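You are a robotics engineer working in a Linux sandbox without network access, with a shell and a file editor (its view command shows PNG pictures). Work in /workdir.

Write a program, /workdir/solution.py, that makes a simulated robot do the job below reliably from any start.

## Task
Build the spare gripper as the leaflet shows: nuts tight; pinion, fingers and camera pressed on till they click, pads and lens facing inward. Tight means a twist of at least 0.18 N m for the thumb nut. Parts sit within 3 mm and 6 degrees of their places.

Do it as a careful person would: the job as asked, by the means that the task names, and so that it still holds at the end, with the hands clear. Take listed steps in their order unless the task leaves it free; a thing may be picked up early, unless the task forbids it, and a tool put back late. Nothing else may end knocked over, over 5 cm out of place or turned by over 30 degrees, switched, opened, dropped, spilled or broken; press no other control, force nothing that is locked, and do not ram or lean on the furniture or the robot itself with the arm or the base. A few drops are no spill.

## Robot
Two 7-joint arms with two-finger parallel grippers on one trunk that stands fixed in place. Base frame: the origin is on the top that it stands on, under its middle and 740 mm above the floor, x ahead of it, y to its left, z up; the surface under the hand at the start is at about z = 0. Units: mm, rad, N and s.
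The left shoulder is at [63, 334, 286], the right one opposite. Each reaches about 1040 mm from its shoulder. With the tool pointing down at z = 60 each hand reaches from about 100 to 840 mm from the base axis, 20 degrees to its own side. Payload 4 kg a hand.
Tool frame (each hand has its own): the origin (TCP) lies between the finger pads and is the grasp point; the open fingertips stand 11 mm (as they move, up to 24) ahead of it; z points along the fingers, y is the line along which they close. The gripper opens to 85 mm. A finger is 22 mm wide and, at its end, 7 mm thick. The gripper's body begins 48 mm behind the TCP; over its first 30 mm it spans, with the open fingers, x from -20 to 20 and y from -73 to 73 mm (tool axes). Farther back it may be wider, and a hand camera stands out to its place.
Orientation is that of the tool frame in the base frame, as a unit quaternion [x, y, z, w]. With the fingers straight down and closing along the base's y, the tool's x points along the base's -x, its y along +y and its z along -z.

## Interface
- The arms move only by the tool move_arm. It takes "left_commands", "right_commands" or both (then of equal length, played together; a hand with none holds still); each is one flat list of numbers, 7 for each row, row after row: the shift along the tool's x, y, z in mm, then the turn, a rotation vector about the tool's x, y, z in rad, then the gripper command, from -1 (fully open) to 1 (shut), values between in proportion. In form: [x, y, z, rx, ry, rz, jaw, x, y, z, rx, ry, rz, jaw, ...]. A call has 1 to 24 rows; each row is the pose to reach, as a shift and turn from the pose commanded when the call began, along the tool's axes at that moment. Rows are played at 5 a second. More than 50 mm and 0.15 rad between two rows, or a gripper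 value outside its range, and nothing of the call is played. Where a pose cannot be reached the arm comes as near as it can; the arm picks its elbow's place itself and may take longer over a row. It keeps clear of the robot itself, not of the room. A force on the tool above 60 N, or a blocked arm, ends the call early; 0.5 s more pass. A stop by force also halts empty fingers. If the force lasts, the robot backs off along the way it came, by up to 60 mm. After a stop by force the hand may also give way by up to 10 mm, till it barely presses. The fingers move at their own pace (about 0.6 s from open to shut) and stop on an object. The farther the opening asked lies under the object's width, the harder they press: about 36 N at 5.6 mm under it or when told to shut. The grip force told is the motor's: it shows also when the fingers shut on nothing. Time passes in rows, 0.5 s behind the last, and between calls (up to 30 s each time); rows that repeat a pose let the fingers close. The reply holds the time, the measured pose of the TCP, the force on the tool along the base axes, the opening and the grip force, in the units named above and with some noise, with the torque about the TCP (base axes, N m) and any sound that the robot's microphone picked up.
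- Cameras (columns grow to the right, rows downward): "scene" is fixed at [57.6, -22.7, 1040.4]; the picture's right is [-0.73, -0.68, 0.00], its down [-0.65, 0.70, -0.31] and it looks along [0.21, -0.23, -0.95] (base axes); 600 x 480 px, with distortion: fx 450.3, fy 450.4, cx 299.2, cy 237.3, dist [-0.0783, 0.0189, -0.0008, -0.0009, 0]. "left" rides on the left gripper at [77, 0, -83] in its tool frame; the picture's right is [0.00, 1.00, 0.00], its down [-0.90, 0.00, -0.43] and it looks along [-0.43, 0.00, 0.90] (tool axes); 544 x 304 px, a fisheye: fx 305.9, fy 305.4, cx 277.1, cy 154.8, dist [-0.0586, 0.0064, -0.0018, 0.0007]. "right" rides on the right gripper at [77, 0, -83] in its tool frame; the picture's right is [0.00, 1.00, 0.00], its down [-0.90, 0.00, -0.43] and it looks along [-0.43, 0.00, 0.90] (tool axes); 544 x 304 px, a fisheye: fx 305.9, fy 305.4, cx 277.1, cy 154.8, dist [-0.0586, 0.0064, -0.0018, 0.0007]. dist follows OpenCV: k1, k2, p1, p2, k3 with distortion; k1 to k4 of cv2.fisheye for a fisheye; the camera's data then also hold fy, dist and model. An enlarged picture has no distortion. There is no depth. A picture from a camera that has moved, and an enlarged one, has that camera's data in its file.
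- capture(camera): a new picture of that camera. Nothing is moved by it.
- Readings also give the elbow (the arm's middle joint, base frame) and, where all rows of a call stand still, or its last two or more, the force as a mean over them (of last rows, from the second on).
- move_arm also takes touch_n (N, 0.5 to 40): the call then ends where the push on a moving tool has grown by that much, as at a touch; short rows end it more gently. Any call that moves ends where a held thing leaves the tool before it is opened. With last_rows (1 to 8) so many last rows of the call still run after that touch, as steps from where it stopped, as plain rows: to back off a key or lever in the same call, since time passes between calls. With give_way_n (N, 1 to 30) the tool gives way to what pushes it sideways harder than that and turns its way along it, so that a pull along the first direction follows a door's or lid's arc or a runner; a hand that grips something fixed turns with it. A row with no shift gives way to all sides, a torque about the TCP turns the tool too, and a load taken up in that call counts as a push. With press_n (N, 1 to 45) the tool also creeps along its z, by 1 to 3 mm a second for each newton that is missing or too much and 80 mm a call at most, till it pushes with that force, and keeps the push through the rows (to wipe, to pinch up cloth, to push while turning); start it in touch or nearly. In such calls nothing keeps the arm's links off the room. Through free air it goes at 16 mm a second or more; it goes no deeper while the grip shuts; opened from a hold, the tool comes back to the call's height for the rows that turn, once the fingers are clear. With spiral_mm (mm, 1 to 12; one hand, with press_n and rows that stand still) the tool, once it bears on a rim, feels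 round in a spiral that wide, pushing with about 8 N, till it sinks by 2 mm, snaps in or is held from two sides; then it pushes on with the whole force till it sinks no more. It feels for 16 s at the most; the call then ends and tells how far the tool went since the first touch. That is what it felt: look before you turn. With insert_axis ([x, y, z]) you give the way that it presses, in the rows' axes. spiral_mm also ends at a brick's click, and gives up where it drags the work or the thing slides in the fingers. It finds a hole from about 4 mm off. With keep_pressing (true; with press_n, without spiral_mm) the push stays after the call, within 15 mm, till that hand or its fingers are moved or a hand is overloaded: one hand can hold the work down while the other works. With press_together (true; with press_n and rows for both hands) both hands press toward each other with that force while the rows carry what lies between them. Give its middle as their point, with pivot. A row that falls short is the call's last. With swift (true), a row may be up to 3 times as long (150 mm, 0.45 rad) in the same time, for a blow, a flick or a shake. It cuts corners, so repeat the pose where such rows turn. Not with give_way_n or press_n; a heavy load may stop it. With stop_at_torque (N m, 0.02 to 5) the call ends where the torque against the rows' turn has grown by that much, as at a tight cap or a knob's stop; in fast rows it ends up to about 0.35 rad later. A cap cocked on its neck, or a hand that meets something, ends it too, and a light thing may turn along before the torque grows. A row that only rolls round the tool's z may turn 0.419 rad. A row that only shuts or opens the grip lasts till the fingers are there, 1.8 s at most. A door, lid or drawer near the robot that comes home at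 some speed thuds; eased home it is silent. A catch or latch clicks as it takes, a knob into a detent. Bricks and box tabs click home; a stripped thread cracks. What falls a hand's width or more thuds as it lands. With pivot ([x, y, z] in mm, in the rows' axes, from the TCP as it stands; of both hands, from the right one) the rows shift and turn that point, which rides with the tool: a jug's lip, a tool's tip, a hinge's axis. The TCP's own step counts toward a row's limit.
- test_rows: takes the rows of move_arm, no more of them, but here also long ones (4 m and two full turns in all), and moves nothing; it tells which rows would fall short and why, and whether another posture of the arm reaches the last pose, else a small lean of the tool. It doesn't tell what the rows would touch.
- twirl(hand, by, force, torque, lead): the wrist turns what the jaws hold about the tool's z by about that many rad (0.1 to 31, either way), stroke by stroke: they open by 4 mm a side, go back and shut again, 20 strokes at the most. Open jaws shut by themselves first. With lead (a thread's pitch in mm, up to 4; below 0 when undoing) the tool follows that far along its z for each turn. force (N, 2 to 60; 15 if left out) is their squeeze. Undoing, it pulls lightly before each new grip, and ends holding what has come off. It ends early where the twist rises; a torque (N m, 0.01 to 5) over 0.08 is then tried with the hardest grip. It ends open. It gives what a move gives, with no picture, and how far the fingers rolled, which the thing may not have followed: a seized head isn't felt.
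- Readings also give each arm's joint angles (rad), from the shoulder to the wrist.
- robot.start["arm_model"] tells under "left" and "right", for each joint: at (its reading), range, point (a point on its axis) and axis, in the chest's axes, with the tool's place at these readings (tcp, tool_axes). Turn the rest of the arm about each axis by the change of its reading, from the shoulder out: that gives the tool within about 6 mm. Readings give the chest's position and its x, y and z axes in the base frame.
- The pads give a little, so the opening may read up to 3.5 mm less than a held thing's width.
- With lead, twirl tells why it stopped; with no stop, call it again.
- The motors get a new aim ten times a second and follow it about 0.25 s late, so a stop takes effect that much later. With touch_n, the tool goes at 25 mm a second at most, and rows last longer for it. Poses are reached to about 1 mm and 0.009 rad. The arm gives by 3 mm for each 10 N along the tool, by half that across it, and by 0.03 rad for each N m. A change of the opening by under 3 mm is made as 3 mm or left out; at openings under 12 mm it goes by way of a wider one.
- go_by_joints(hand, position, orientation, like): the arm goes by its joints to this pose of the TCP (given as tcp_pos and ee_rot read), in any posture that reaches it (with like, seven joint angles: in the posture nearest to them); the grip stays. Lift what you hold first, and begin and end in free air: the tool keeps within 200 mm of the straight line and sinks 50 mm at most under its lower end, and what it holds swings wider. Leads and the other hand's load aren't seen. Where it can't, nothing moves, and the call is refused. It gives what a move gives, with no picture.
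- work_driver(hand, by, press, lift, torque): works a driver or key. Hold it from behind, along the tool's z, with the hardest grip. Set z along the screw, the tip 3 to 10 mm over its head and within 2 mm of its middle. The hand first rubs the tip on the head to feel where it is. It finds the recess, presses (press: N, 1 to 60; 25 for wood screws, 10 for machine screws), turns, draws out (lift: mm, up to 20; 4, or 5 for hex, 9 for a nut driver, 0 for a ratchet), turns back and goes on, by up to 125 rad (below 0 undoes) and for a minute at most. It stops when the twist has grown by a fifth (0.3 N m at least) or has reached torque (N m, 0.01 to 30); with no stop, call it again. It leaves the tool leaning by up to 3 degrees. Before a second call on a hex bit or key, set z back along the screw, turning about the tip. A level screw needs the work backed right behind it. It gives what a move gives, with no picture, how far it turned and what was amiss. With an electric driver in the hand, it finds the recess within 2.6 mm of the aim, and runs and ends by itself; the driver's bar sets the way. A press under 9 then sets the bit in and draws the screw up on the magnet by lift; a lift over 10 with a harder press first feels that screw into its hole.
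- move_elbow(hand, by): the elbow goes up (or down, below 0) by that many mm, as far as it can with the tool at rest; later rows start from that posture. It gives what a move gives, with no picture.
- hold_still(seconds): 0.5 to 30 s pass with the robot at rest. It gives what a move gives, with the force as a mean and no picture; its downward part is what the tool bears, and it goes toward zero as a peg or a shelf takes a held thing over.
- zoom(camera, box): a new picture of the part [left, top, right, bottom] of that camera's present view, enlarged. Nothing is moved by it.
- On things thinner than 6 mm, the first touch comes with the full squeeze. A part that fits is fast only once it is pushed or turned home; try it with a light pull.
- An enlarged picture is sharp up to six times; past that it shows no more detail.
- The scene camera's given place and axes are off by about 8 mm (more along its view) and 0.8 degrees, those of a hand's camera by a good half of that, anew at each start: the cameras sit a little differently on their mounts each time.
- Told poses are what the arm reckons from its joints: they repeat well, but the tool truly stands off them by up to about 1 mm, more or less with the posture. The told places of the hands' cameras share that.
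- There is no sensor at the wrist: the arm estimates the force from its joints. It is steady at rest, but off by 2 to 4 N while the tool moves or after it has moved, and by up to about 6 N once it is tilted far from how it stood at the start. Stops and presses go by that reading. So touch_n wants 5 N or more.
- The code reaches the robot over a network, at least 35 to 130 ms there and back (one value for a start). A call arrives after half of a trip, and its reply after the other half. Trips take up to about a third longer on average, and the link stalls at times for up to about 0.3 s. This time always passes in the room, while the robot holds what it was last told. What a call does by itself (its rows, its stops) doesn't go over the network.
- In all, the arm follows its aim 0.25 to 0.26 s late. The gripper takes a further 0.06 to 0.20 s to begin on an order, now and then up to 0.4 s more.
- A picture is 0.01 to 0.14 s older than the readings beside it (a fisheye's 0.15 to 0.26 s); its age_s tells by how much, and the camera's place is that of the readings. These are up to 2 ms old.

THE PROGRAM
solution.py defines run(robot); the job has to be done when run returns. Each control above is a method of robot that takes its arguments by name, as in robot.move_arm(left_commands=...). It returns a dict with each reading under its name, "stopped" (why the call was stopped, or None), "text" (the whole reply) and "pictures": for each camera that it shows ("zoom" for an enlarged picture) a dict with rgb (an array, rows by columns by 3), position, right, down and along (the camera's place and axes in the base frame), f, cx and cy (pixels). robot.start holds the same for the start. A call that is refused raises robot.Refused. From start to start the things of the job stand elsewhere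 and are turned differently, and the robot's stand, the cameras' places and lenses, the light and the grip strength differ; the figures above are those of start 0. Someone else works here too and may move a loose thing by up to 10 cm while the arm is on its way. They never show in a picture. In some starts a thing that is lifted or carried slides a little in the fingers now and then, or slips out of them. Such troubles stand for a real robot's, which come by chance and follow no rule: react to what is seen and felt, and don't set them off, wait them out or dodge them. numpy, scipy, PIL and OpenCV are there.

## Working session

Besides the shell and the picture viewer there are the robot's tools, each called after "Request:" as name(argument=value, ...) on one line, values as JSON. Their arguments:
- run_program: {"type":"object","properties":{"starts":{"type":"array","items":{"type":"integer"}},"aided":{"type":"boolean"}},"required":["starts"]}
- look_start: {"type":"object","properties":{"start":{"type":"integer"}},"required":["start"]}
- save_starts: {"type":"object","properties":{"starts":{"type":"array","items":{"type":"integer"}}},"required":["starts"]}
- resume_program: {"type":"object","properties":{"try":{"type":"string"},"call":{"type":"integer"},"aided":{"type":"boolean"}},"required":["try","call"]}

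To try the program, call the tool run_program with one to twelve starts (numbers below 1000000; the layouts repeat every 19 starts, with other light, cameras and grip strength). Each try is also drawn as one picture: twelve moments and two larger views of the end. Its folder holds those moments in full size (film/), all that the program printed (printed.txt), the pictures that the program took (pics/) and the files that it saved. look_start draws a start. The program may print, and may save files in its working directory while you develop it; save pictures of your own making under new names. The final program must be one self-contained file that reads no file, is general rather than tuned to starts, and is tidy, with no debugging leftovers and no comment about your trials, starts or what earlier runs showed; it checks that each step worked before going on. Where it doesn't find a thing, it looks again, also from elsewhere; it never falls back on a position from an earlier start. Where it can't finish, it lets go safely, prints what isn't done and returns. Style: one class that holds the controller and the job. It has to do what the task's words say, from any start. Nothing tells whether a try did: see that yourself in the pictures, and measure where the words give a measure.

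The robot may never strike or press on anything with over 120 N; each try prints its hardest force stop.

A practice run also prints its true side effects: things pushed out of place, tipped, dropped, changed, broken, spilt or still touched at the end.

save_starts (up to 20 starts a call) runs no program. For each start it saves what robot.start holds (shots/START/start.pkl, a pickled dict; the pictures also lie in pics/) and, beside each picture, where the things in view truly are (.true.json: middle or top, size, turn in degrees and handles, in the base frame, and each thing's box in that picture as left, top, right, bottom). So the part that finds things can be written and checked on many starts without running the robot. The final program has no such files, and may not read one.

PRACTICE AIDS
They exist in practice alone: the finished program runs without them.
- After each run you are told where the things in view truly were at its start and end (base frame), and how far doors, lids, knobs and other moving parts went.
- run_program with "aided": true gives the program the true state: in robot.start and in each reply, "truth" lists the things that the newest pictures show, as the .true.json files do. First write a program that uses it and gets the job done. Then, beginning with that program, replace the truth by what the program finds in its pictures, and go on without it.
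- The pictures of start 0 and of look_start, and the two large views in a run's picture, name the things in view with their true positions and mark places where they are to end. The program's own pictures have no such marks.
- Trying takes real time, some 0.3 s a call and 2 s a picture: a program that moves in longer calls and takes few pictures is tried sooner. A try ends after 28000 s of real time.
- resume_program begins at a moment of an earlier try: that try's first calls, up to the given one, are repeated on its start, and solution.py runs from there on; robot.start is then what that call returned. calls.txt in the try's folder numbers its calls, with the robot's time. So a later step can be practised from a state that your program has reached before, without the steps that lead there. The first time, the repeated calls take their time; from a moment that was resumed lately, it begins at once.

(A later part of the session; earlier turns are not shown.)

```bash
cd /workdir; cat src/e_job.py
```

```text
# ---------------------------------------------------------------- grips

@lru_cache(maxsize=None)
def grips(name):
    """The ways to hold a kind of part: the tool's pose in the part's frame, the width, and a cost."""
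    kind, found = KINDS[name], {}
    for order, place in enumerate(kind.holds):
        for (rank, skew, depth), pitch, side in itertools.product(place.offsets, np.arange(-180, 180, 7.5), (0, 180)):
            T = place.T @ turn(Y, pitch) @ shift(skew, 0, depth - tip(place.width)) @ turn(Z, side)
            x, y, z = apply(inverse(T), kind.form.beads).T
            bite = np.minimum(tip(place.width) - z, 13 - np.abs(x))[np.abs(np.abs(y) - place.width / 2) < 1].max()
            key = min(map(tuple, (np.array(kind.alike) @ T).round(1).reshape(-1, 16)))
            if bite > 4 and key not in found:
                cost = 0.3 * order + 4 * place.spare + 0.25 * rank + abs(skew) / 25 + 0.1 * max(9 - bite, 0) ** 2
                clear = apart(hand_shape(place.width + 4), T, [Record(form=kind.form, T=np.eye(4))]) > 0.5
                found[key] = clear and Record(T=T, width=place.width, cost=cost)
    return [grip for grip in found.values() if grip]


def lean(T):
    """Degrees by which a tool leans from pointing straight down."""
    return float(np.degrees(np.arccos(np.clip(-T[2, 2], -1, 1))))


def upward(T):
    """The direction nearest to straight up in which open jaws slide off what stands between them."""
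    return unit(Z - T[2, 1] * T[:3, 1])


def lean_cost(T, weight):
    return weight * lean(T) * (1 + lean(T) / 50)


def among(thing, things):
    return any(thing is other for other in things)


def clash(a, b):
    """Whether two parts would lie in each other."""
    return np.linalg.norm(apply(a.T, a.form.middle) - apply(b.T, b.form.middle)) < 10 or apart(a.form, a.T, [b]) < -4


def upright(kind, T):
    """How nearly a part stands the right way up, from -1 to 1."""
    return max((T @ same)[2, 2] for same in kind.alike)


HANDS = ("left", "right")
OTHER = {"left": "right", "right": "left"}
LOW_THINGS = Record(form=shape([(box(-1200, 1200, -1200, 1200, -50, 36), "unknown")]), T=np.eye(4))
CARRYING_SPACE = box(-300, 460, -190, 240, 0, 200)
FUNNEL = lathe([(28, 8), (45, 15), (35, 45), (70, 45), (45, 100), (95, 100), (60, 200), (140, 200)], sides=12)
OPEN = 85.0
MARGIN = 14.0
MOST_LEAN = 62.0
TIGHT_TORQUE = 0.35
ATTEMPTS = 12
FAIR_SHARE = 0.64
LOOSE = 3.0
TAKE_SPREAD, SPREAD = 12, 7
LIFT = 20.0
TAKE_WEIGHT, PUT_WEIGHT, PUT_WEIGHTS, REGRIP_COST = 0.02, 0.045, {"nut": 0.08, "pinion": 0.06}, 2.5
LOOKS = ((0, 0), (-25, 0), (20, 0), (-50, 0), (-10, 28), (-10, -28))


class GripperBuilder:
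    """Controls both arms and builds the gripper. A step that goes wrong raises RuntimeError and is tried anew."""

    def __init__(self, robot):
        self.robot = robot
        self.now = dict(robot.start)
        chest = pose(self.now["chest position"], np.array(self.now["chest axes"]).T)
        self.arms = {hand: make_arm(self.now["arm_model"][hand], chest) for hand in HANDS}
        self.aim = {hand: self.tool(hand) for hand in HANDS}
        self.opening = dict.fromkeys(HANDS, OPEN)
        self.lenses = {hand: make_view(self.now["pictures"][hand]) for hand in HANDS}
        self.mount = dict.fromkeys(HANDS, CAMERA_PLACE)
        self.table = {hand: bluest(self.lenses[hand]) for hand in HANDS}
        self.stand = [Record(form=form, T=np.eye(4)) for form in MAST]
        self.stand += [Record(form=PEDESTAL, T=shift(*arm.shoulder[:2])) for arm in self.arms.values()]
        self.floors = []
        self.bounds = []
        self.fixed = []
        self.parts = []
        self.phantoms = []
        self.housing = None
        self.site = None
        self.rest = {}
        self.hand = "right"
        self.load = None
        self.way = None
        self.lost_at = np.zeros(3)
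        self.placed = {}
        self.begun = None
        self.misfits = 0
        self.failed = []
        self.shunned = []
        self.clicked = False
        self.troubled = False
        self.chance = np.random.default_rng(0)

    # ------------------------------------------------------------ readings and plain moves

    def call(self, control, **arguments):
        try:
            reply = getattr(self.robot, control)(**arguments)
        except self.robot.Refused as refusal:
            raise RuntimeError(f"{control} was refused: {refusal}") from None
        self.now.update(reply)
        for sound in re.findall(r"snap|click|pop", "".join(re.findall(r"heard:.*", reply["text"]))):
            self.clicked = sound != "pop"
        return reply

    def tool(self, hand=None):
        hand = hand or self.hand
        return pose(self.now[hand + "_tcp_pos"], Rotation.from_quat(self.now[hand + "_ee_rot"]).as_matrix())

    def joints(self, hand=None):
        return np.array(self.now[(hand or self.hand) + "_joint angles"])

    def width(self):
        return self.now[self.hand + "_width"]

    def rows(self, poses):
        """The rows that lead the working hand through poses."""
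        back, jaw = inverse(self.aim[self.hand]), 1 - 2 * self.opening[self.hand] / OPEN
        return {self.hand + "_commands": [float(v) for T in poses for v in (*twist_of(back @ T), jaw)]}

    def play(self, poses, **options):
        """Plays poses as one call; tells whether the hand came to the last one."""
        reply = self.call("move_arm", **self.rows(poses), **options)
        far, turned = gap(self.tool(), poses[-1])
        followed = not reply["stopped"] and "press_n" not in options and far < 6 and turned < 8
        self.aim[self.hand] = poses[-1] if followed else self.tool()
        return followed and far < 2.5 and turned < 1.5

    def line(self, goals, step):
        """Poses along straight lines to a goal, or through several."""
        poses = [self.aim[self.hand]]
        for goal in np.reshape(goals, (-1, 4, 4)):
            start = poses[-1]
            whole = twist_of(inverse(start) @ goal)
            count = int(max(np.linalg.norm(whole[:3]) / step, np.linalg.norm(whole[3:]) / 0.12)) + 1
            poses += [start @ twist(whole * k / count) for k in range(1, count + 1)]
        return poses[1:]

    def glide(self, goals, step=25.0, **options):
        """Moves the tool straight to a pose, or through several; tells whether it came there."""
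        poses = self.line(goals, step)
        return all(self.play(poses[k:k + 24], **options) for k in range(0, len(poses), 24))

    def set_jaws(self, opening):
        self.opening[self.hand] = float(np.clip(opening, 0, OPEN))
        self.call("move_arm", **self.rows([self.aim[self.hand]]))

    # ------------------------------------------------------------ keeping clear

    def things(self, *without):
        """All that stands on the bench, as far as it is known."""
        skipped = without + ((self.load.part,) if self.load else ())
        return [thing for thing in self.bounds + self.fixed + self.parts if not among(thing, skipped)]

    def room(self, hand, q, things, load=None, whole=True):
        """For rows of joint angles, the narrowest gap round the arm; only with `whole` is the hand held off things."""
        arm, other = self.arms[hand], OTHER[hand]
        things = things + [LOW_THINGS] if whole else things
        centres, radii = ball_centres(arm, q), arm.radii
        if load:
            carried = apply(inverse(load.grip), load.part.kind.balls)
            T = tool_poses(arm, q)
            centres = np.concatenate([centres, carried @ T[:, :3, :3].transpose(0, 2, 1) + T[:, None, :3, 3]], 1)
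            radii = np.r_[radii, np.full(len(carried), load.part.kind.ball_radius)]
        gaps, end = np.full(centres.shape[:2], 80.0), None if whole else len(ARM_BALLS)
        for group, part in ((things + self.stand[:-2], slice(0, end)), (self.stand[-2:], slice(3, end))):
            for thing in group:
                room = clearance(thing.form, thing.T, centres[:, part], 110) - radii[part]
                gaps[:, part] = np.minimum(gaps[:, part], room)
        others = ball_centres(self.arms[other], self.rest.get(other, self.joints(other))[None])[0]
        between = np.linalg.norm(centres[:, :, None] - others, axis=3) - radii[:, None] - arm.radii - 15
        own = np.linalg.norm(centres[:, 9:, None] - centres[:, None, :2], axis=3) - radii[9:, None] - radii[:2]
        return np.minimum(gaps.min(1), np.minimum(between.min((1, 2)), own.min((1, 2))))

    def route(self, hand, goal):
        """Postures through which an arm goes to a goal on straight lines of its joints, with its elbow up.

        A part is carried low and well inside the bench's rim; that space widens only while no way is found in it.
        """
        arm, start, things = self.arms[hand], self.joints(hand), self.things()
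        load = self.load if hand == self.hand else None
        ends, slack = np.array([start, goal]), 20.0
        at_ends, most_turn = self.room(hand, ends, things, load) - 2, max(*elbow_turn(arm, ends) + 10, 70)

        def over_bench(q):
            return apply(inverse(self.site), tool_poses(arm, q)[:, :3, 3])

        def astray(q):
            space, spots = np.r_[CARRYING_SPACE, over_bench(ends)], over_bench(q)
            outside = np.maximum(space.min(0) - spots, spots - space.max(0)).max(1) > slack
            return outside & bool(load) | (elbow_turn(arm, q) > most_turn)

        def advance(a, b):
            q = np.linspace(a, b, 3 + int(np.abs(b - a) @ [18, 18, 14, 14, 9, 9, 3]))
            need = np.minimum((at_ends + 45 * np.abs(q[:, None] - ends)[..., :6].max(2)).min(1), MARGIN)
            need[astray(q)] = np.inf
            for k in range(0, len(q), 20):
                blocked = np.flatnonzero(self.room(hand, q[k:k + 20], things, load) <= need[k:k + 20])
                if len(blocked):
                    return q[int(0.7 * (k + blocked[0]))]
            return b

        def shortened(path):
            onward = next(k for k in range(len(path) - 1, 0, -1) if k == 1 or advance(path[0], path[k]) is path[k])
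            return [path[onward]] + (shortened(path[onward:]) if onward < len(path) - 1 else [])

        if advance(start, goal) is goal:
            return [goal]
        trees = [[start]], [[goal]]
        for spread in (0.2, 0.35, 0.5) + (0.8, 0.4, 1.2) * 30:
            shares = np.clip(self.chance.uniform(-0.2, 1.2, (1000, 1)), 0, 1)
            vias = start + (goal - start) * shares + spread * self.chance.normal(size=(1000, 7))
            tools = tool_poses(arm, vias)
            vias = vias[(leeway(arm, vias) > 0).all(1) & (vias[:, 3] > 0.4) & ~astray(vias)
                        & (tools[:, 2, 2] < 0) & (tools[:, 2, 3] < 620)][:100]
            vias = vias[self.room(hand, vias, things, load) > 2 * MARGIN] if len(vias) else vias
            for via in sorted(vias, key=lambda v: np.linalg.norm(v - start) + np.linalg.norm(v - goal))[:20]:
                for tree in trees:
                    path = min(tree, key=lambda p: np.abs(p[-1] - via) @ [3, 3, 2, 2, 1, 1, 0.4] + 0.3 * len(p))
                    tree.append(path + [advance(path[-1], via)])
                there, back = (tree[-1] for tree in trees)
                if advance(there[-1], back[-1]) is back[-1]:
                    return shortened(there + back[::-1])
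            slack *= 1.06
        raise RuntimeError(f"no free way for the {hand} arm")

    def swing(self, hand, goal, T=None):
        """Turns an arm's joints to a posture, in pieces where the tool would stray far from the straight line."""
        start, arm = self.joints(hand), self.arms[hand]
        poses = tool_poses(arm, np.linspace(start, goal, 13))
        track, T = poses[:, :3, 3], poses[-1] if T is None else T
        stray = np.linalg.norm(track - np.linspace(track[0], track[-1], 13), axis=1).max()
        if stray < 130 and track[:, 2].min() > track[[0, -1], 2].min() - 30:
            try:
                reply = self.call("go_by_joints", hand=hand, position=T[:3, 3].tolist(), like=goal.tolist(),
                                  orientation=Rotation.from_matrix(T[:3, :3]).as_quat().tolist())
            except RuntimeError:
                if np.abs(goal - start).max() > 0.45:
                    reply = None
                elif self.glide(T):
                    return
                else:
                    raise
            if reply:
                arrived = not reply["stopped"] and gap(self.tool(hand), T)[0] < 3
                self.aim[hand] = T if arrived else self.tool(hand)
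                if not arrived or unlike(arm, self.joints(hand), goal):
                    raise RuntimeError(f"the {hand} arm did not come to its posture (stopped: {reply['stopped']})")
                return
        self.swing(hand, (start + goal) / 2)
        self.swing(hand, goal, T)

    def park(self, hand):
        """Takes an arm to its rest, round the other arm as that stands now."""
        rests, self.rest = self.rest, {}
        try:
            self.travel(hand, rests[hand])
        finally:
            self.rest = rests

    def travel(self, hand, goal, T=None):
        """Takes an arm to a posture round all that is known, after the other arm has gone to its rest."""
        other = OTHER[hand]
        for idle in (self.hand, OTHER[self.hand]):
            if self.rest and unlike(self.arms[other], self.joints(other), self.rest[other]):
                self.park(idle)
        self.hand, self.way = hand, None
        self.shunned.append(goal)
        for via in self.route(hand, goal)[:-1]:
            self.swing(hand, via)
        self.swing(hand, goal, T)
        self.shunned.pop()

    def effort(self, hand, q):
        """What it costs to take an arm to each of these postures."""
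        turning = np.abs(q - self.joints(hand)) * [1, 1, 1, 1, 1, 1, 0.5]
        shunned = sum(5 * (np.abs(q - other).max(1) < 0.7) for other in self.shunned)
        return strain(self.arms[hand], q) + 0.4 * turning.max(1) + 1.5 * (hand != self.hand) + shunned

    def choose_rests(self):
        """Picks a posture for each idle arm, high and turned away from the work."""
        rests = {}
        for hand, arm in self.arms.items():
            spots = [shift(*arm.shoulder[:2], 420) @ turn(Z, azimuth) @ shift(x=reach) @ OVER
                     for azimuth in range(-150, 151, 15) for reach in (210, 300)]
            q = np.concatenate([postures(arm, T) for T in spots])
            centres = ball_centres(arm, q)[..., :2]
            off_work = np.linalg.norm(centres - self.housing.T[:2, 3], axis=2)[:, 4:].min(1)
            off_other = np.linalg.norm(centres - self.arms[OTHER[hand]].shoulder[:2], axis=2).min(1)
            cost = strain(arm, q) - np.minimum(off_work, 520) / 80 - np.minimum(off_other, 620) / 80
            rests[hand] = q[np.where(self.room(hand, q, self.things()) > 40, cost, np.inf).argmin()]
        self.rest = rests

    # ------------------------------------------------------------ pictures

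    def shoot(self, points=None, border=6.0):
        """A picture of the working hand's camera, enlarged round points if they are given."""
        hand, lens = self.hand, self.lenses[self.hand]
        if points is None:
            picture = self.call("capture", camera=hand)["pictures"][hand]
        else:
            lens.T = self.tool() @ self.mount[hand]
            pixels = np.clip(project(lens, points), 0, lens.size)
            half = np.clip(np.ptp(pixels, axis=0).max() / 2 + border, 46, lens.size[1] / 2)
            centre = np.clip((pixels.min(0) + pixels.max(0)) / 2, half, lens.size - half)
            corners = np.r_[centre - half, centre + half].round().tolist()
            picture = self.call("zoom", camera=hand, box=corners)["pictures"]["zoom"]
        view = make_view(picture)
        view.tool = pose(self.tool()[:3, 3], view.told[:3, :3] @ CAMERA_TURN.T)
        view.T = view.tool @ self.mount[hand]
        view.hand, view.width, view.joints = hand, self.width(), {h: self.joints(h) for h in HANDS}
        view.blinds, view.framing = [(hand_shape(round(self.width())), view.tool)], (points, border)
        return view

    def sight_pads(self):
        """Pictures of the hand's own pads at several openings, each with the pad's pose in the tool's frame."""
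        sights = []
        for opening, groups in ((25, [(0, 1)]), (55, [(0, 1)]), (OPEN, [(0,), (1,)])):
            self.set_jaws(opening)
            self.settle()
            pad = shape(pad_solids(self.width()))
            for group in groups:
                sides = [(np.eye(4), HALF)[k] for k in group]
                tips = [apply(side, pad.corners[pad.corners[:, 2] > 0]) for side in sides]
                view = self.shoot(apply(self.tool(), np.concatenate(tips)), 40)
                place = shift(y=view.width / 2, z=tip(view.width))
                sights += [Record(**{**vars(view), "blinds": [], "pad": side @ place}) for side in sides]
        return sights

    def calibrate(self, hand):
        """Finds the camera's true place on the hand; where that is in doubt, also against another background."""
        self.hand = hand
        mount, share = fit_mount(self.sight_pads())
        for _ in range(2):
            if share < FAIR_SHARE:
                self.glide(shift(z=25) @ self.aim[hand] @ turn(Z, -50 * np.sign(self.joints()[6])))
                mount, share = max((mount, share), fit_mount(self.sight_pads()), key=lambda fit: fit[1])
        self.mount[hand] = mount

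    def go_look(self, points, distance, earlier=(), without=()):
        """Takes a hand to where its camera has a free view of points, from another side than the earlier views."""
        target, things, choices = points.mean(0), self.things(), []
        blinds = self.blinds(*without)
        for yaw, (pitch, roll) in itertools.product(range(0, 360, 30), LOOKS):
            R = turn(Z, yaw) @ turn(Y, pitch) @ turn(X, roll) @ OVER
            for far in (distance, 1.5 * distance):
                T = shift(*target) @ R @ shift(*-apply(CAMERA_PLACE, [0, -0.04 * far, far]))
                eye = T @ CAMERA_PLACE
                alike = max([1 - angle(eye[:3, 2], target - view.T[:3, 3]) / 50 for view in earlier] + [0])
                choices.append((12 * alike + 2 * (far > distance) + abs(angle(eye[:3, 2], -Z) - 30) / 25, T))
        best = Record(cost=np.inf)
        for cost, T in sorted(choices, key=lambda choice: choice[0]):
            if cost > best.cost:
                break
            cost += 12 * hidden(Record(T=T @ CAMERA_PLACE), points, blinds).mean()
            for hand in [self.hand] if self.load else HANDS:
                q = postures(self.arms[hand], T)
                q = q[cost + self.effort(hand, q) < best.cost]
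                q = q[self.room(hand, q, things, self.load) > MARGIN + 6] if len(q) else q
                if len(q):
                    costs = cost + self.effort(hand, q)
                    best = Record(cost=costs.min(), hand=hand, q=q[costs.argmin()], T=T)
        if best.cost == np.inf:
            raise RuntimeError("no place to look from")
        self.travel(best.hand, best.q, best.T)

    def blinds(self, *without):
        """The shapes and poses of all that may hide something from a camera."""
        return [(thing.form, thing.T) for thing in self.things(*without, *self.bounds) + self.stand]

    # ------------------------------------------------------------ planning a grip

    def hand_room(self, T, width, things):
        """The narrowest gap round the hand at a pose; the robot keeps some way off itself."""
        hand = hand_shape(round(width))
        return min(apart(hand, T, things), apart(hand, T, self.stand, 9) - 3)

    def access(self, hand, T, width, spread, things, load=None, slants=(0,)):
        """How a hand comes to a tool pose, from above or else aslant; None if it can't.

        The way leads from a pose to hover at, with the arm's postures there and their costs, over two nearer ones.
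        """
        arm, up = self.arms[hand], upward(T)
        aloft = all(apart(hand_shape(round(opening)), T, self.floors, 1) > 0.3 for opening in {width, width + spread})
        low = postures(arm, T) if aloft else []
        if not len(low) or self.hand_room(T, width + spread, things) < 0.5:
            return None
        low, over = low[self.room(hand, low, things, whole=False) > 8], shift(*LIFT * up) @ T
        least = min(self.hand_room(T, width, things), self.hand_room(T, width + spread, things) + 0.5,
                    self.hand_room(over, width + spread, things) + 0.5)
        shunned = sum(4 * (h == hand) * max(1 - np.dot(gap(T, P), (1 / 60, 1 / 40)), 0) for h, P in self.failed)
        cramped = None
        for slant in slants:
            out, narrowest, before, costs = apply(turn(T[:3, 1], slant), up), least, low, strain(arm, low)
            for distance in (35, 55, 80, 110, 145, 185, 225) if not slant or out @ T[:3, 2] < -0.6 else ():
                hover = shift(*distance * out) @ over
                narrowest = min(narrowest, self.hand_room(hover, width + spread, things) + 0.5)
                q = postures(arm, hover)
                if narrowest < 1 or not len(q) or not len(before):
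                    break
                if load and apart(load.part.form, hover @ inverse(load.grip), self.stand + things * bool(slant)) < 2:
                    break
                change = np.abs(q[:, None] - before).max(2)
                costs = np.where(change < 0.7, costs + change, np.inf).min(1)
                room = np.where(costs < np.inf, self.room(hand, q, things, load), -np.inf)
                good = room > (MARGIN + 2 if room.max() > MARGIN + 2 else 5)
                if good.any():
                    total = (costs + strain(arm, q))[good] / 2 + 0.3 * max(4 - narrowest, 0) + shunned + abs(slant) / 60
                    total += np.maximum(MARGIN + 2 - room[good], 0) / 4
                    way = Record(hand=hand, T=T, over=over, near=shift(*35 * out) @ over, hover=hover, q=q[good],
                                 costs=total, cost=total.min())
                    if room.max() > MARGIN + 2:
                        return way
                    cramped = cramped if cramped and cramped.cost < way.cost else way
                going = (costs < np.inf) & (self.room(hand, q, things, whole=False) > 8)
                before, costs = q[going], costs[going]
        return cramped

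    def ways(self, hand, part, grip, place, taking, weight):
        """All ways for a hand that takes or puts a part at a pose, one for each like turn of the part."""
        found, things, load = [], self.things(part), Record(part=part, grip=grip.T)
        spread, slants = (TAKE_SPREAD, (0, 35, -35)) if taking else (SPREAD, (0,))
        for same in part.kind.alike:
            T = place @ same @ grip.T
            way = lean(T) < MOST_LEAN and self.access(hand, T, grip.width, spread, things, load, slants)
            if way:
                found.append(Record(**vars(way), same=same, total=way.cost + lean_cost(T, weight)))
        return found

    def transfer(self, part, source, target, weight, known, limit=np.inf):
        """The cheapest way under a limit for one hand to take a part from one pose to another, or None."""
        def ends(hand, number, place, taking, weight):
            key = (hand, number, place.tobytes(), taking)
            if key not in known:
                known[key] = self.ways(hand, part, choices[number], place, taking, weight)
            return known[key]

        def least_leans(place):
            ups = (place @ np.array(part.kind.alike))[:, 2, :3]
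            return np.degrees(np.arccos(np.clip(-ups @ np.array([g.T[:3, 2] for g in choices]).T, -1, 1))).min(0)

        choices, best = grips(part.kind.name), None
        leans = np.array([least_leans(source), least_leans(target)])
        bounds = [g.cost for g in choices] + [TAKE_WEIGHT, weight] @ (leans * (1 + leans / 50))
        for number in np.argsort(bounds):
            if bounds[number] + 0.9 > limit:
                break
            for hand in HANDS if leans[:, number].max() < MOST_LEAN else ():
                takes = ends(hand, number, source, True, TAKE_WEIGHT)
                for take, put in itertools.product(takes, ends(hand, number, target, False, weight) if takes else ()):
                    turned = angle(take.T[:3, 0], put.T[:3, 0]) / 150
                    cost = choices[number].cost + take.total + put.total + turned + 0.7 * (hand != self.hand)
                    if cost < limit:
                        limit, best = cost, Record(cost=cost, grip=choices[number], take=take, put=put, target=target)
        return best

    def free_spots(self, part):
        """Level places with room to set a part down, spread over the work area, the handiest first."""
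        x, y = np.mgrid[-320:400:20, -240:220:20].reshape(2, -1)
        on_mat = inset(MAT, x, y)
        spots = apply(self.housing.T, np.c_[x, y, np.where(on_mat > 0, MAT_TOP, 0)])
        room = np.min([clearance(thing.form, thing.T, spots + 7 * Z, 150) - part.form.radius
                       for thing in self.things(part) + self.stand], 0)
        reach = np.array([np.linalg.norm(spots - arm.shoulder * [1, 1, 0], axis=1) for arm in self.arms.values()])
        cost = np.abs(reach - 430).min(0) / 100 + np.hypot(x, y) / 200 - np.minimum(room, 70) / 25
        cost += sum(3 * (np.linalg.norm(spots - T[:3, 3], axis=1) < 70) for _, T in self.failed)
        chosen = []
        for k in np.argsort(cost):
            if room[k] > 25 and abs(on_mat[k]) > part.form.radius + 4:
                if all(np.linalg.norm(spots[k] - other) > 110 for other in chosen):
                    chosen.append(spots[k])
        return chosen[:6]

    def places(self, part, spots, rest):
        """Poses in which a part may rest on these spots, lined up with the housing."""
        period = part.kind.period if abs(rest[2, 2]) > 0.99 else 360
        return [shift(*spot) @ turn(Z, heading(self.site) + yaw) @ rest
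                for spot in spots for yaw in np.arange(0, period, 45)]

    def plan(self, part, target):
        """How to take a part next: straight to its target, or to a spot where it can be gripped better; or None."""
        known, weight, spots = {}, PUT_WEIGHTS.get(part.kind.name, PUT_WEIGHT), self.free_spots(part)
        best = self.transfer(part, part.T, target, weight, known)
        limit, spares = best.cost - REGRIP_COST - 3 * part.regrips if best else np.inf, []
        if limit < 5:
            return best
        for rest, drop in itertools.product(rests(part.kind.name), (0, 4)):
            gain = upright(part.kind, rest) - upright(part.kind, part.T)
            if gain <= -0.5 or gain >= 0.5 and drop:
                continue
            for place in self.places(part, spots, rest):
                first = self.transfer(part, part.T, shift(z=drop) @ place, TAKE_WEIGHT, known, limit - 1)
                second = first and self.transfer(part, place, target, weight, known, limit - first.cost)
                if second:
                    best, limit = first, first.cost + second.cost - 0.3
                elif first and (gain > 0.5 or part.regrips < 4):
                    spares.append((first.cost - 10 * gain + self.chance.normal(), first))
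            if best:
                return best
        return min(spares, key=lambda pair: pair[0])[1] if spares else None

    def hover(self, way, opening=None):
        """Goes to where a way down begins, sets the jaws, and makes sure that the arm can follow it."""
        self.failed.append((way.hand, way.T))
        q = way.q[(way.costs + self.effort(way.hand, way.q) - strain(self.arms[way.hand], way.q)).argmin()]
        self.travel(way.hand, q, way.hover)
        self.way = way
        if opening is not None:
            self.set_jaws(opening)
        if not self.reachable(self.line([way.over, way.T], 25)):
            raise RuntimeError("the arm cannot follow the way down")

    def reachable(self, poses):
        return not any("fall short" in key for key in self.call("test_rows", **self.rows(poses)))
```

```bash
cd /workdir; cat dev/h.py; cat dev/devrun.py; cat dev/x1.py; cat /tmp/t23.py; cat dev/build.py; cat dev/ed.py; ls runs | tail -30
```

```text
# offline harness: python -i dev/h.py or exec
import os, sys, subprocess, glob, json
os.chdir('/tmp')
_s=''.join(open(f).read().rstrip('\n')+('\n\n' if 'e_job' in f or 'ef_' in f  else '\n\n\n') for f in sorted(glob.glob('/workdir/src/*.py')))
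open('/tmp/_all.py','w').write(_s+open('/workdir/dev/devrun.py').read())
exec(compile(open('/tmp/_all.py').read(),'/tmp/_all.py','exec'))
from PIL import Image
def fresh(b):
    b.stand = [Record(form=form, T=np.eye(4)) for form in MAST] + [Record(form=PEDESTAL, T=shift(*arm.shoulder[:2])) for arm in b.arms.values()]
    lf=[t for t in b.fixed if t.form.high[2]==272 and t.form.low[0]>-300]; H=b.housing
    frame=b.fixed[1].T
    b.fixed=[H]+[Record(form=form, T=frame) for form in FITTINGS + [RAILS]]+lf
    b.floors=[Record(form=form, T=frame) for form in FLOORS]; b.way=getattr(b,'way',None)
    b.bounds=[Record(form=form, T=frame) for form in WALLS]+[t for t in b.bounds if t.form.high[2]==270]
    return b
def get(run, name=None):
    d='/workdir/runs/'+run
    if name is None: name=max(glob.glob(d+'/trouble*.pkl'), key=lambda f:int(f.split('trouble')[1][:-4]))
    else: name=d+'/'+name+'.pkl'
    b=GripperBuilder.__new__(GripperBuilder); vars(b).update(vars(restore(None,name))); return fresh(b)
def load_v(f):
    d=pickle.load(open(f,'rb')); v=Record(**d); v.name=f; v.changed=d.get('changed')
    v.image=cv2.GaussianBlur(np.log(v.rgb.astype(np.float32)+12),(0,0),0.7); v.blinds=[(hand_shape(round(v.width)),v.tool)]; return v
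def wire(view, items, sc=1, gam=.6, col=(0,255,0)):
    im=(255*(view.rgb/255.)**gam).astype('uint8')
    if sc!=1: im=cv2.resize(im,None,fx=sc,fy=sc,interpolation=cv2.INTER_CUBIC)
    for form,T in items:
        m=outline(form,T,view,spacing=3)
        if len(m.points):
            for p in project(view,apply(T,m.points)):
                q=np.round((p+.5)*sc-.5).astype(int); im[q[1],q[0]]=col
    return im
def mont(ims,cols,out='/tmp/m.png'):
    h=max(i.shape[0] for i in ims); w=max(i.shape[1] for i in ims)
    W=np.zeros((h*((len(ims)+cols-1)//cols),w*cols,3),'uint8')
    for k,i in enumerate(ims): W[(k//cols)*h:(k//cols)*h+i.shape[0],(k%cols)*w:(k%cols)*w+i.shape[1]]=i
    Image.fromarray(W).save(out)
def topmap(b, centre=(0,0), half=480, px=480, extra=()):
    sc=px/2/half; im=np.full((px,px,3),255,'uint8'); Hi=inverse(b.site)
    def P(p): q=apply(Hi,p); return np.c_[(q[:,0]-centre[0])*sc+px/2,(centre[1]-q[:,1])*sc+px/2].astype(np.int32)
    for grp,col in ((b.floors,(200,200,200)),(b.bounds,(150,150,150)),(b.fixed,(0,0,0)),(b.stand[:2]+b.stand[3:],(255,0,0)),(b.parts,(0,0,255)),(extra,(0,160,0))):
        for t in grp:
            for c,_ in t.form.solids: cv2.polylines(im,[cv2.convexHull(P(apply(t.T,c)))],True,col,1)
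            if hasattr(t,'kind'): cv2.putText(im,t.kind.name[:3],tuple(int(v) for v in P(t.T[None,:3,3])[0]),0,.35,(0,90,200),1)
    return im

import time, pickle, os, traceback
np.set_printoptions(precision=2, suppress=True, linewidth=220)
_log = open('log.txt', 'w')
def log(*a):
    _log.write(' '.join(('%.2f' % x) if isinstance(x, float) else str(x) for x in a) + '\n'); _log.flush()
NAMES = {'servo motor':'motor','brass pinion':'pinion','toothed rack':'rack','slotted cover':'cover','thumb nut':'nut','gripper finger':'finger','camera bracket':'bracket','wrist camera':'camera'}
def tw(T): 
    s = twist_of(T); return np.r_[s[:3], np.degrees(s[3:])]
def slim(view): return {k: v for k, v in vars(view).items() if k not in ('image', 'blinds', 'mask')}
def draw(view, items, name, blinds=()):
    pickle.dump(dict(slim(view), fit=items[0][1] if items else None), open(name + '.v', 'wb'))
    im = (255 * (view.rgb / 255.) ** .7).astype('uint8')
    for form, T in items:
        m = outline(form, T, view, blinds, spacing=4)
        if not len(m.points): continue
        f = find_edges(view, m, T, 4); miss, tr = match(f, np.zeros(len(m.points)), 2.0)
        for p, t in zip(f.pixels, tr):
            q = np.round(p).astype(int); im[q[1], q[0]:q[0] + 2] = (0, 255, 0) if t > .35 else (255, 0, 0)
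    cv2.imwrite(name + '.jpg', im[..., ::-1])
SKIP = ('time:', 'left_', 'right_', 'chest ', 'left joints allow', 'right joints allow')
import builtins, sys
B = None
def print(*a, **k):
    if B is None: return builtins.print(*a, **k)
    text = ' '.join(map(str, a)); log('TROUBLE', text); builtins.print('#%d' % B.n, text)
    if sys.exc_info()[0] not in (None, RuntimeError): log(traceback.format_exc()); builtins.print('NOT A RUNTIME ERROR')
    if ': ' in text: B.save('trouble%d' % B.n)
class Dev(GripperBuilder):
    n = 0; pic = 0; quiet = False; last = None
    def H(self, P): return apply(inverse(self.housing.T), P) if self.housing else P
    def vs_truth(self, kind, T):
        ts = [t for t in self.now.get('truth') or [] if NAMES.get(t['name']) == kind.name]; c = apply(T, kind.form.middle)
        if not ts: return ''
        t = min(ts, key=lambda t: np.linalg.norm(t['centre'] - c)); return 'TRUE %s tilt %s' % ((t['centre'] - c).round(1), t['tilt'])
    def call(self, control, **a):
        self.n += 1
        try: r = super().call(control, **a)
        except RuntimeError as e: log('  #%d' % self.n, e); raise
        h = a.get('hand', self.hand)
        if r.get('truth') and self.housing:
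            for t in r['truth']:
                if t['name'] == 'gripper housing': self.true_housing = t
        extra = ' | '.join(l for l in r['text'].split('\n') if l.strip() and not l.startswith(SKIP))
        opts = {k: v for k, v in a.items() if not k.endswith('commands') and k not in ('hand', 'position', 'orientation', 'like', 'camera', 'box', 'insert_axis', 'pivot')}
        if control not in ('zoom', 'capture'):
            Tl = self.tool(h)
            log('  #%d' % self.n, self.now['time'], control[:5], h[0], opts or '', self.H(Tl[:3, 3]), 'lean %.0f' % lean(Tl), 'F', self.now[h + '_force'], 'M', self.now[h + '_wrist_torque'], 'w', self.now[h + '_width'], 'g', self.now[h + '_gripper_force'], np.round(self.joints(h), 2) if control in ('go_by_joints',) else '', extra.replace('the force on the tool changed by as much as was asked; the commanded pose now lies on the row\'s line, as far along as the tool got', 'TOUCH')[:400])
        if control == 'go_by_joints':
            Q = np.array([a['like'], self.joints(h)]); d = np.linalg.norm(np.subtract(*ball_centres(self.arms[h], Q)), axis=1).max()
            if d > 20: log('DEV %.0f' % d, np.round(a['like'], 2), elbow_turn(self.arms[h], Q), 'room %.0f %.0f' % tuple(self.room(h, Q, self.things())))
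        if r.get('stopped') and 'as much as was asked' not in r['stopped'] and 'stop_at_torque' not in a: log('STOPPED', self.n, control, r['stopped'][:150])
        return r
    def allblinds(self, thing): return self.blinds(thing) + ([(self.load.part.form, self.tool() @ inverse(self.load.grip))] if self.load else [])
    def refine(self, thing, T0, views, slack, schedule):
        fit = super().refine(thing, T0, views, slack, schedule)
        nm = thing.kind.name if hasattr(thing, 'kind') else 'housing'; self.last = views
        if not self.quiet or nm == 'housing':
            self.pic += 1; log('fit', self.pic, nm, 'share', fit.share, 'len %.0f' % fit.length, 'change', tw(inverse(T0) @ fit.T))
            for i, v in enumerate(views): draw(v, [(thing.kind.look if hasattr(thing, 'kind') else thing.form, fit.T)], 'f%03d_%d_%s' % (self.pic, i, nm), self.allblinds(thing))
        return fit
    def identify(self, kinds, views, near, spread, without=(), floors=()):
        t = time.process_time(); F = super().identify(kinds, views, near, spread, without, floors); self.pic += 1
        log('ident', self.pic, self.H(near).round(), [k.name for k in kinds], *['%s %.2f/%.0f' % (f.kind.name, f.share, merit(f)) for f in F[:3]], self.vs_truth(F[0].kind, F[0].T) if F else '', 'cpu', time.process_time() - t)
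        for i, v in enumerate(views): draw(v, [(f.kind.look, f.T) for f in F[:1]], 'f%03d_%d_ident' % (self.pic, i), self.blinds(*without))
        return F
    def spot_parts(self, view):
        self.pic += 1; n = self.pic; r = super().spot_parts(view); draw(view, [(p.kind.look, p.T) for p in self.parts], 'f%03d_wide' % n)
        log('survey', n, len(self.parts), 'parts'); return r
    def search_housing(self, kind):
        log('SEARCH', kind.name); self.save('search%d' % self.n); super().search_housing(kind); log('SEARCHED', 'lacking' if self.lacking([kind]) else 'found')
    def lay_flat(self, view, without=()):
        if view.changed is not None and not hasattr(view, 'no'):
            self.pic += 1; view.no = self.pic; log('changed', self.pic); pickle.dump({k: v for k, v in vars(view).items() if k != 'image'}, open('f%03d_changed.v' % self.pic, 'wb'))
        return super().lay_flat(view, without)
    def locate(self, kind):
        p = super().locate(kind); log('LOCATED', p.kind.name, self.H(apply(p.T, p.form.middle)), 'tilt %.0f' % angle(p.T[:3, 2], Z), self.vs_truth(p.kind, p.T)); return p
    def calibrate(self, hand):
        global B; B = self
        super().calibrate(hand); log('calib', tw(inverse(CAMERA_PLACE) @ self.mount[hand]))
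    def route(self, hand, goal):
        self.goal_q = goal; t = time.process_time(); r = super().route(hand, goal)
        if time.process_time() - t > 3: log('route', len(r), 'cpu', time.process_time() - t)
        return r
    def swing(self, hand, goal, T=None):
        try: super().swing(hand, goal, T)
        except RuntimeError: log('SWING', hand, self.joints(hand).tolist(), goal.round(3).tolist(), self.joints(OTHER[hand]).tolist()); raise
    def plan(self, part, target):
        t = time.process_time(); p = super().plan(part, target)
        if not p: self.save('noplan%d' % self.n); return p
        log('plan', p.cost, p.take.hand, 'leans', lean(p.take.T), lean(p.put.T), 'w', p.grip.width, 'gc', p.grip.cost, 'hov %.0f' % gap(p.take.T, p.take.hover)[0], 'to', self.H(p.target[:3, 3]), 'cpu', time.process_time() - t); return p
    def shove(self, part):
        log('SHOVE', part.kind.name, self.H(apply(part.T, part.form.middle))); r = super().shove(part); log('SHOVED', r, self.H(apply(part.T, part.form.middle))); builtins.print('#%d shove' % self.n, part.kind.name, r); return r
    def plan_strokes(self, *a):
        t = time.process_time(); r = super().plan_strokes(*a); log('strokes', r[0].hand, lean(r[0].T), r[1], 'cpu', time.process_time() - t); return r
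    def check(self, part, step):
        self.quiet = True
        try: off = super().check(part, step)
        finally: self.quiet = False
        self.pic += 1; V = self.last; log('CHECK', self.pic, step.name, off, 'tilt %.1f' % angle(part.T[:3, 2], Z), 'share', fit_pose(part.kind.look, part.T, V, [.1] * 6, (.5,), self.blinds(part)).share, 'clicked', self.clicked, self.vs_truth(part.kind, part.T))
        for i, v in enumerate(V): draw(v, [(part.kind.look, part.T)], 'f%03d_%d_check' % (self.pic, i), self.blinds(part))
        return off
    def withdraw(self):
        if self.now.get('truth') and self.housing and not getattr(self, 'told', 0):
            self.told = 1; nominal = {}; out = []
            th = getattr(self, 'true_housing', None); Hs = self.site.copy()
            if th: Hs[:2, 3] = (np.array(th['centre']) - Hs[:3, :3] @ HOUSING.middle)[:2]
            for st in STEPS:
                nominal[st.name] = (nominal[st.on] if st.on else Hs) @ st.seat
                c = apply(nominal[st.name], st.kind.form.middle)
                ts = [t for t in self.now['truth'] if NAMES.get(t['name']) == st.kind.name]
                if ts:
                    t = min(ts, key=lambda t: np.linalg.norm(t['centre'] - c)); out.append('%s %s/%s' % (st.name.replace('first ', '1').replace('second ', '2'), ((t['centre'] - c) @ Hs[:3, :3]).round(1), t['tilt']))
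            log('FINAL', *out)
        super().withdraw()
    def lower(self, goal, entry):
        self.goal = goal; super().lower(goal, entry); self.left()
    def press(self, *a, **k): super().press(*a, **k); self.left()
    def left(b): log('left', b.H(b.tool()[:3, 3]) - b.H(b.goal[:3, 3]))
    def shoot(self, *a):
        self.last_view = super().shoot(*a); return self.last_view
    def measure_load(self):
        g = self.load.grip; ok = super().measure_load(); view = self.last_view; self.pic += 1; part = self.load.part
        T = view.tool @ inverse(self.load.grip); c = shift(z=tip(view.width) - 8)
        log('load', self.pic, ok, 'share', fit_pose(part.kind.look, T, [view], [.02] * 6, (.2,)).share, tw(inverse(c) @ inverse(self.load.grip) @ g @ c), self.vs_truth(part.kind, T))
        draw(view, [(part.kind.look, T)], 'f%03d_load_%s' % (self.pic, part.kind.name))
        return ok
    def attempt(self, name, action, *a):
        log('=====', name, self.now['time']); ok = super().attempt(name, action, *a)
        if ok: self.save(name.replace(' ', '_'))
        return ok
    def save(self, name):
        d = {k: v for k, v in vars(self).items() if k not in ('robot', 'now', 'last', 'last_view')}
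        d['now'] = {k: v for k, v in self.now.items() if k not in ('pictures', 'truth')}
        pickle.dump(d, open(name + '.pkl', 'wb')); log('SAVED', name, 'call', self.n)
def restore(robot, path):
    global B
    b = Dev.__new__(Dev); B = b if robot else None; vars(b).update(pickle.load(open(path, 'rb'))); b.robot = robot
    for p in b.parts: p.kind = KINDS[p.kind.name]; p.form = p.kind.form
    for t in b.fixed:
        if np.array_equal(t.form.corners, RAILS.corners): t.form = RAILS
    return b

def run(robot):
    t0 = time.time()
    try: main(robot)
    except Exception: log(traceback.format_exc()); print(traceback.format_exc()[-600:])
    log('real', time.time() - t0, time.process_time())
def main(robot): Dev(robot).build()
exec(open('/workdir/dev/h.py').read())
print=builtins.print
b=get('043_start150','trouble316'); b.phantoms=[]
for n,k in ((82,2),(86,3)):
    V=[load_v('/workdir/runs/043_start150/f%03d_%d_ident.v'%(n,i)) for i in range(k)]
    p=Record(kind=NUT,form=NUT.form,T=V[0].fit); b.parts=[q for q in b.parts if not(q.kind is NUT and gap(q.T,p.T)[0]<40)]
    F=b.identify([NUT],V,apply(p.T,p.form.middle),25); F+=b.flipped(p,F[0].T,V)
    print([('%.2f/%.0f'%(f.share,merit(f)),'%.0f'%merit(b.unsunk(NUT,f)),round(f.T[2,2],1)) for f in F])
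b=get('043_start142','noplan324'); p=b.loose(RACK)[0]; t=time.process_time(); pl=b.plan(p,b.seat_of(STEPS[3])); print(pl and (pl.cost,pl.grip.width,lean(pl.take.T),lean(pl.put.T),pl.target[2,:3]),time.process_time()-t)
for run,nm,T in (('043_start152','search114',shift(-32,47,18)),('042_start1',None,None)):
    b=get(run,nm); b.phantoms=[]; b.failed=[]; b.shunned=[]
    if T is None:
        fs=sorted(glob.glob('/workdir/runs/%s/noplan*.pkl'%run)); b=get(run,os.path.basename(fs[0])[:-4]); p=b.loose(PINION)[0]
    else: p=Record(kind=PINION,form=PINION.form,T=b.housing.T@T,regrips=0,tries=0); b.parts.append(p)
    t=time.process_time(); pl=b.plan(p,b.seat_of(STEPS[1])); print(pl and (pl.cost,pl.grip.width,lean(pl.take.T),lean(pl.put.T)),time.process_time()-t)
    print((inverse(b.housing.T)@p.T).round(2), [(m@b.site[:3,:3]).round()[:2] for m in b.shoves(p)][:12])
import sys,glob
s=''.join(open(f).read().rstrip('\n')+('\n\n' if 'e_job' in f or 'ef_' in f  else '\n\n\n') for f in sorted(glob.glob('/workdir/src/*.py')))
for f in sys.argv[1:]: s+='\n'+open('/workdir/dev/'+f).read()
open('/workdir/solution.py','w').write(s.rstrip('\n')+'\n'); compile(s,'solution.py','exec')
def sub(p, a, b, n=1):
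    p='/workdir/'+p; s=open(p).read(); assert a in s, (p, a); open(p,'w').write(s.replace(a,b,n))
def cut(p, a, b, new):
    p='/workdir/'+p; s=open(p).read(); i=s.index(a); j=s.index(b,i+1) if b else len(s); open(p,'w').write(s[:i]+new+s[j:])
041_start140
041_start141
042_start0
042_start1
042_start2
042_start3
043_start142
043_start143
043_start144
043_start145
043_start146
043_start147
043_start148
043_start149
043_start150
043_start151
043_start152
043_start153
044_start0
044_start1
044_start10
044_start11
044_start2
044_start3
044_start4
044_start5
044_start6
044_start7
044_start8
044_start9
```

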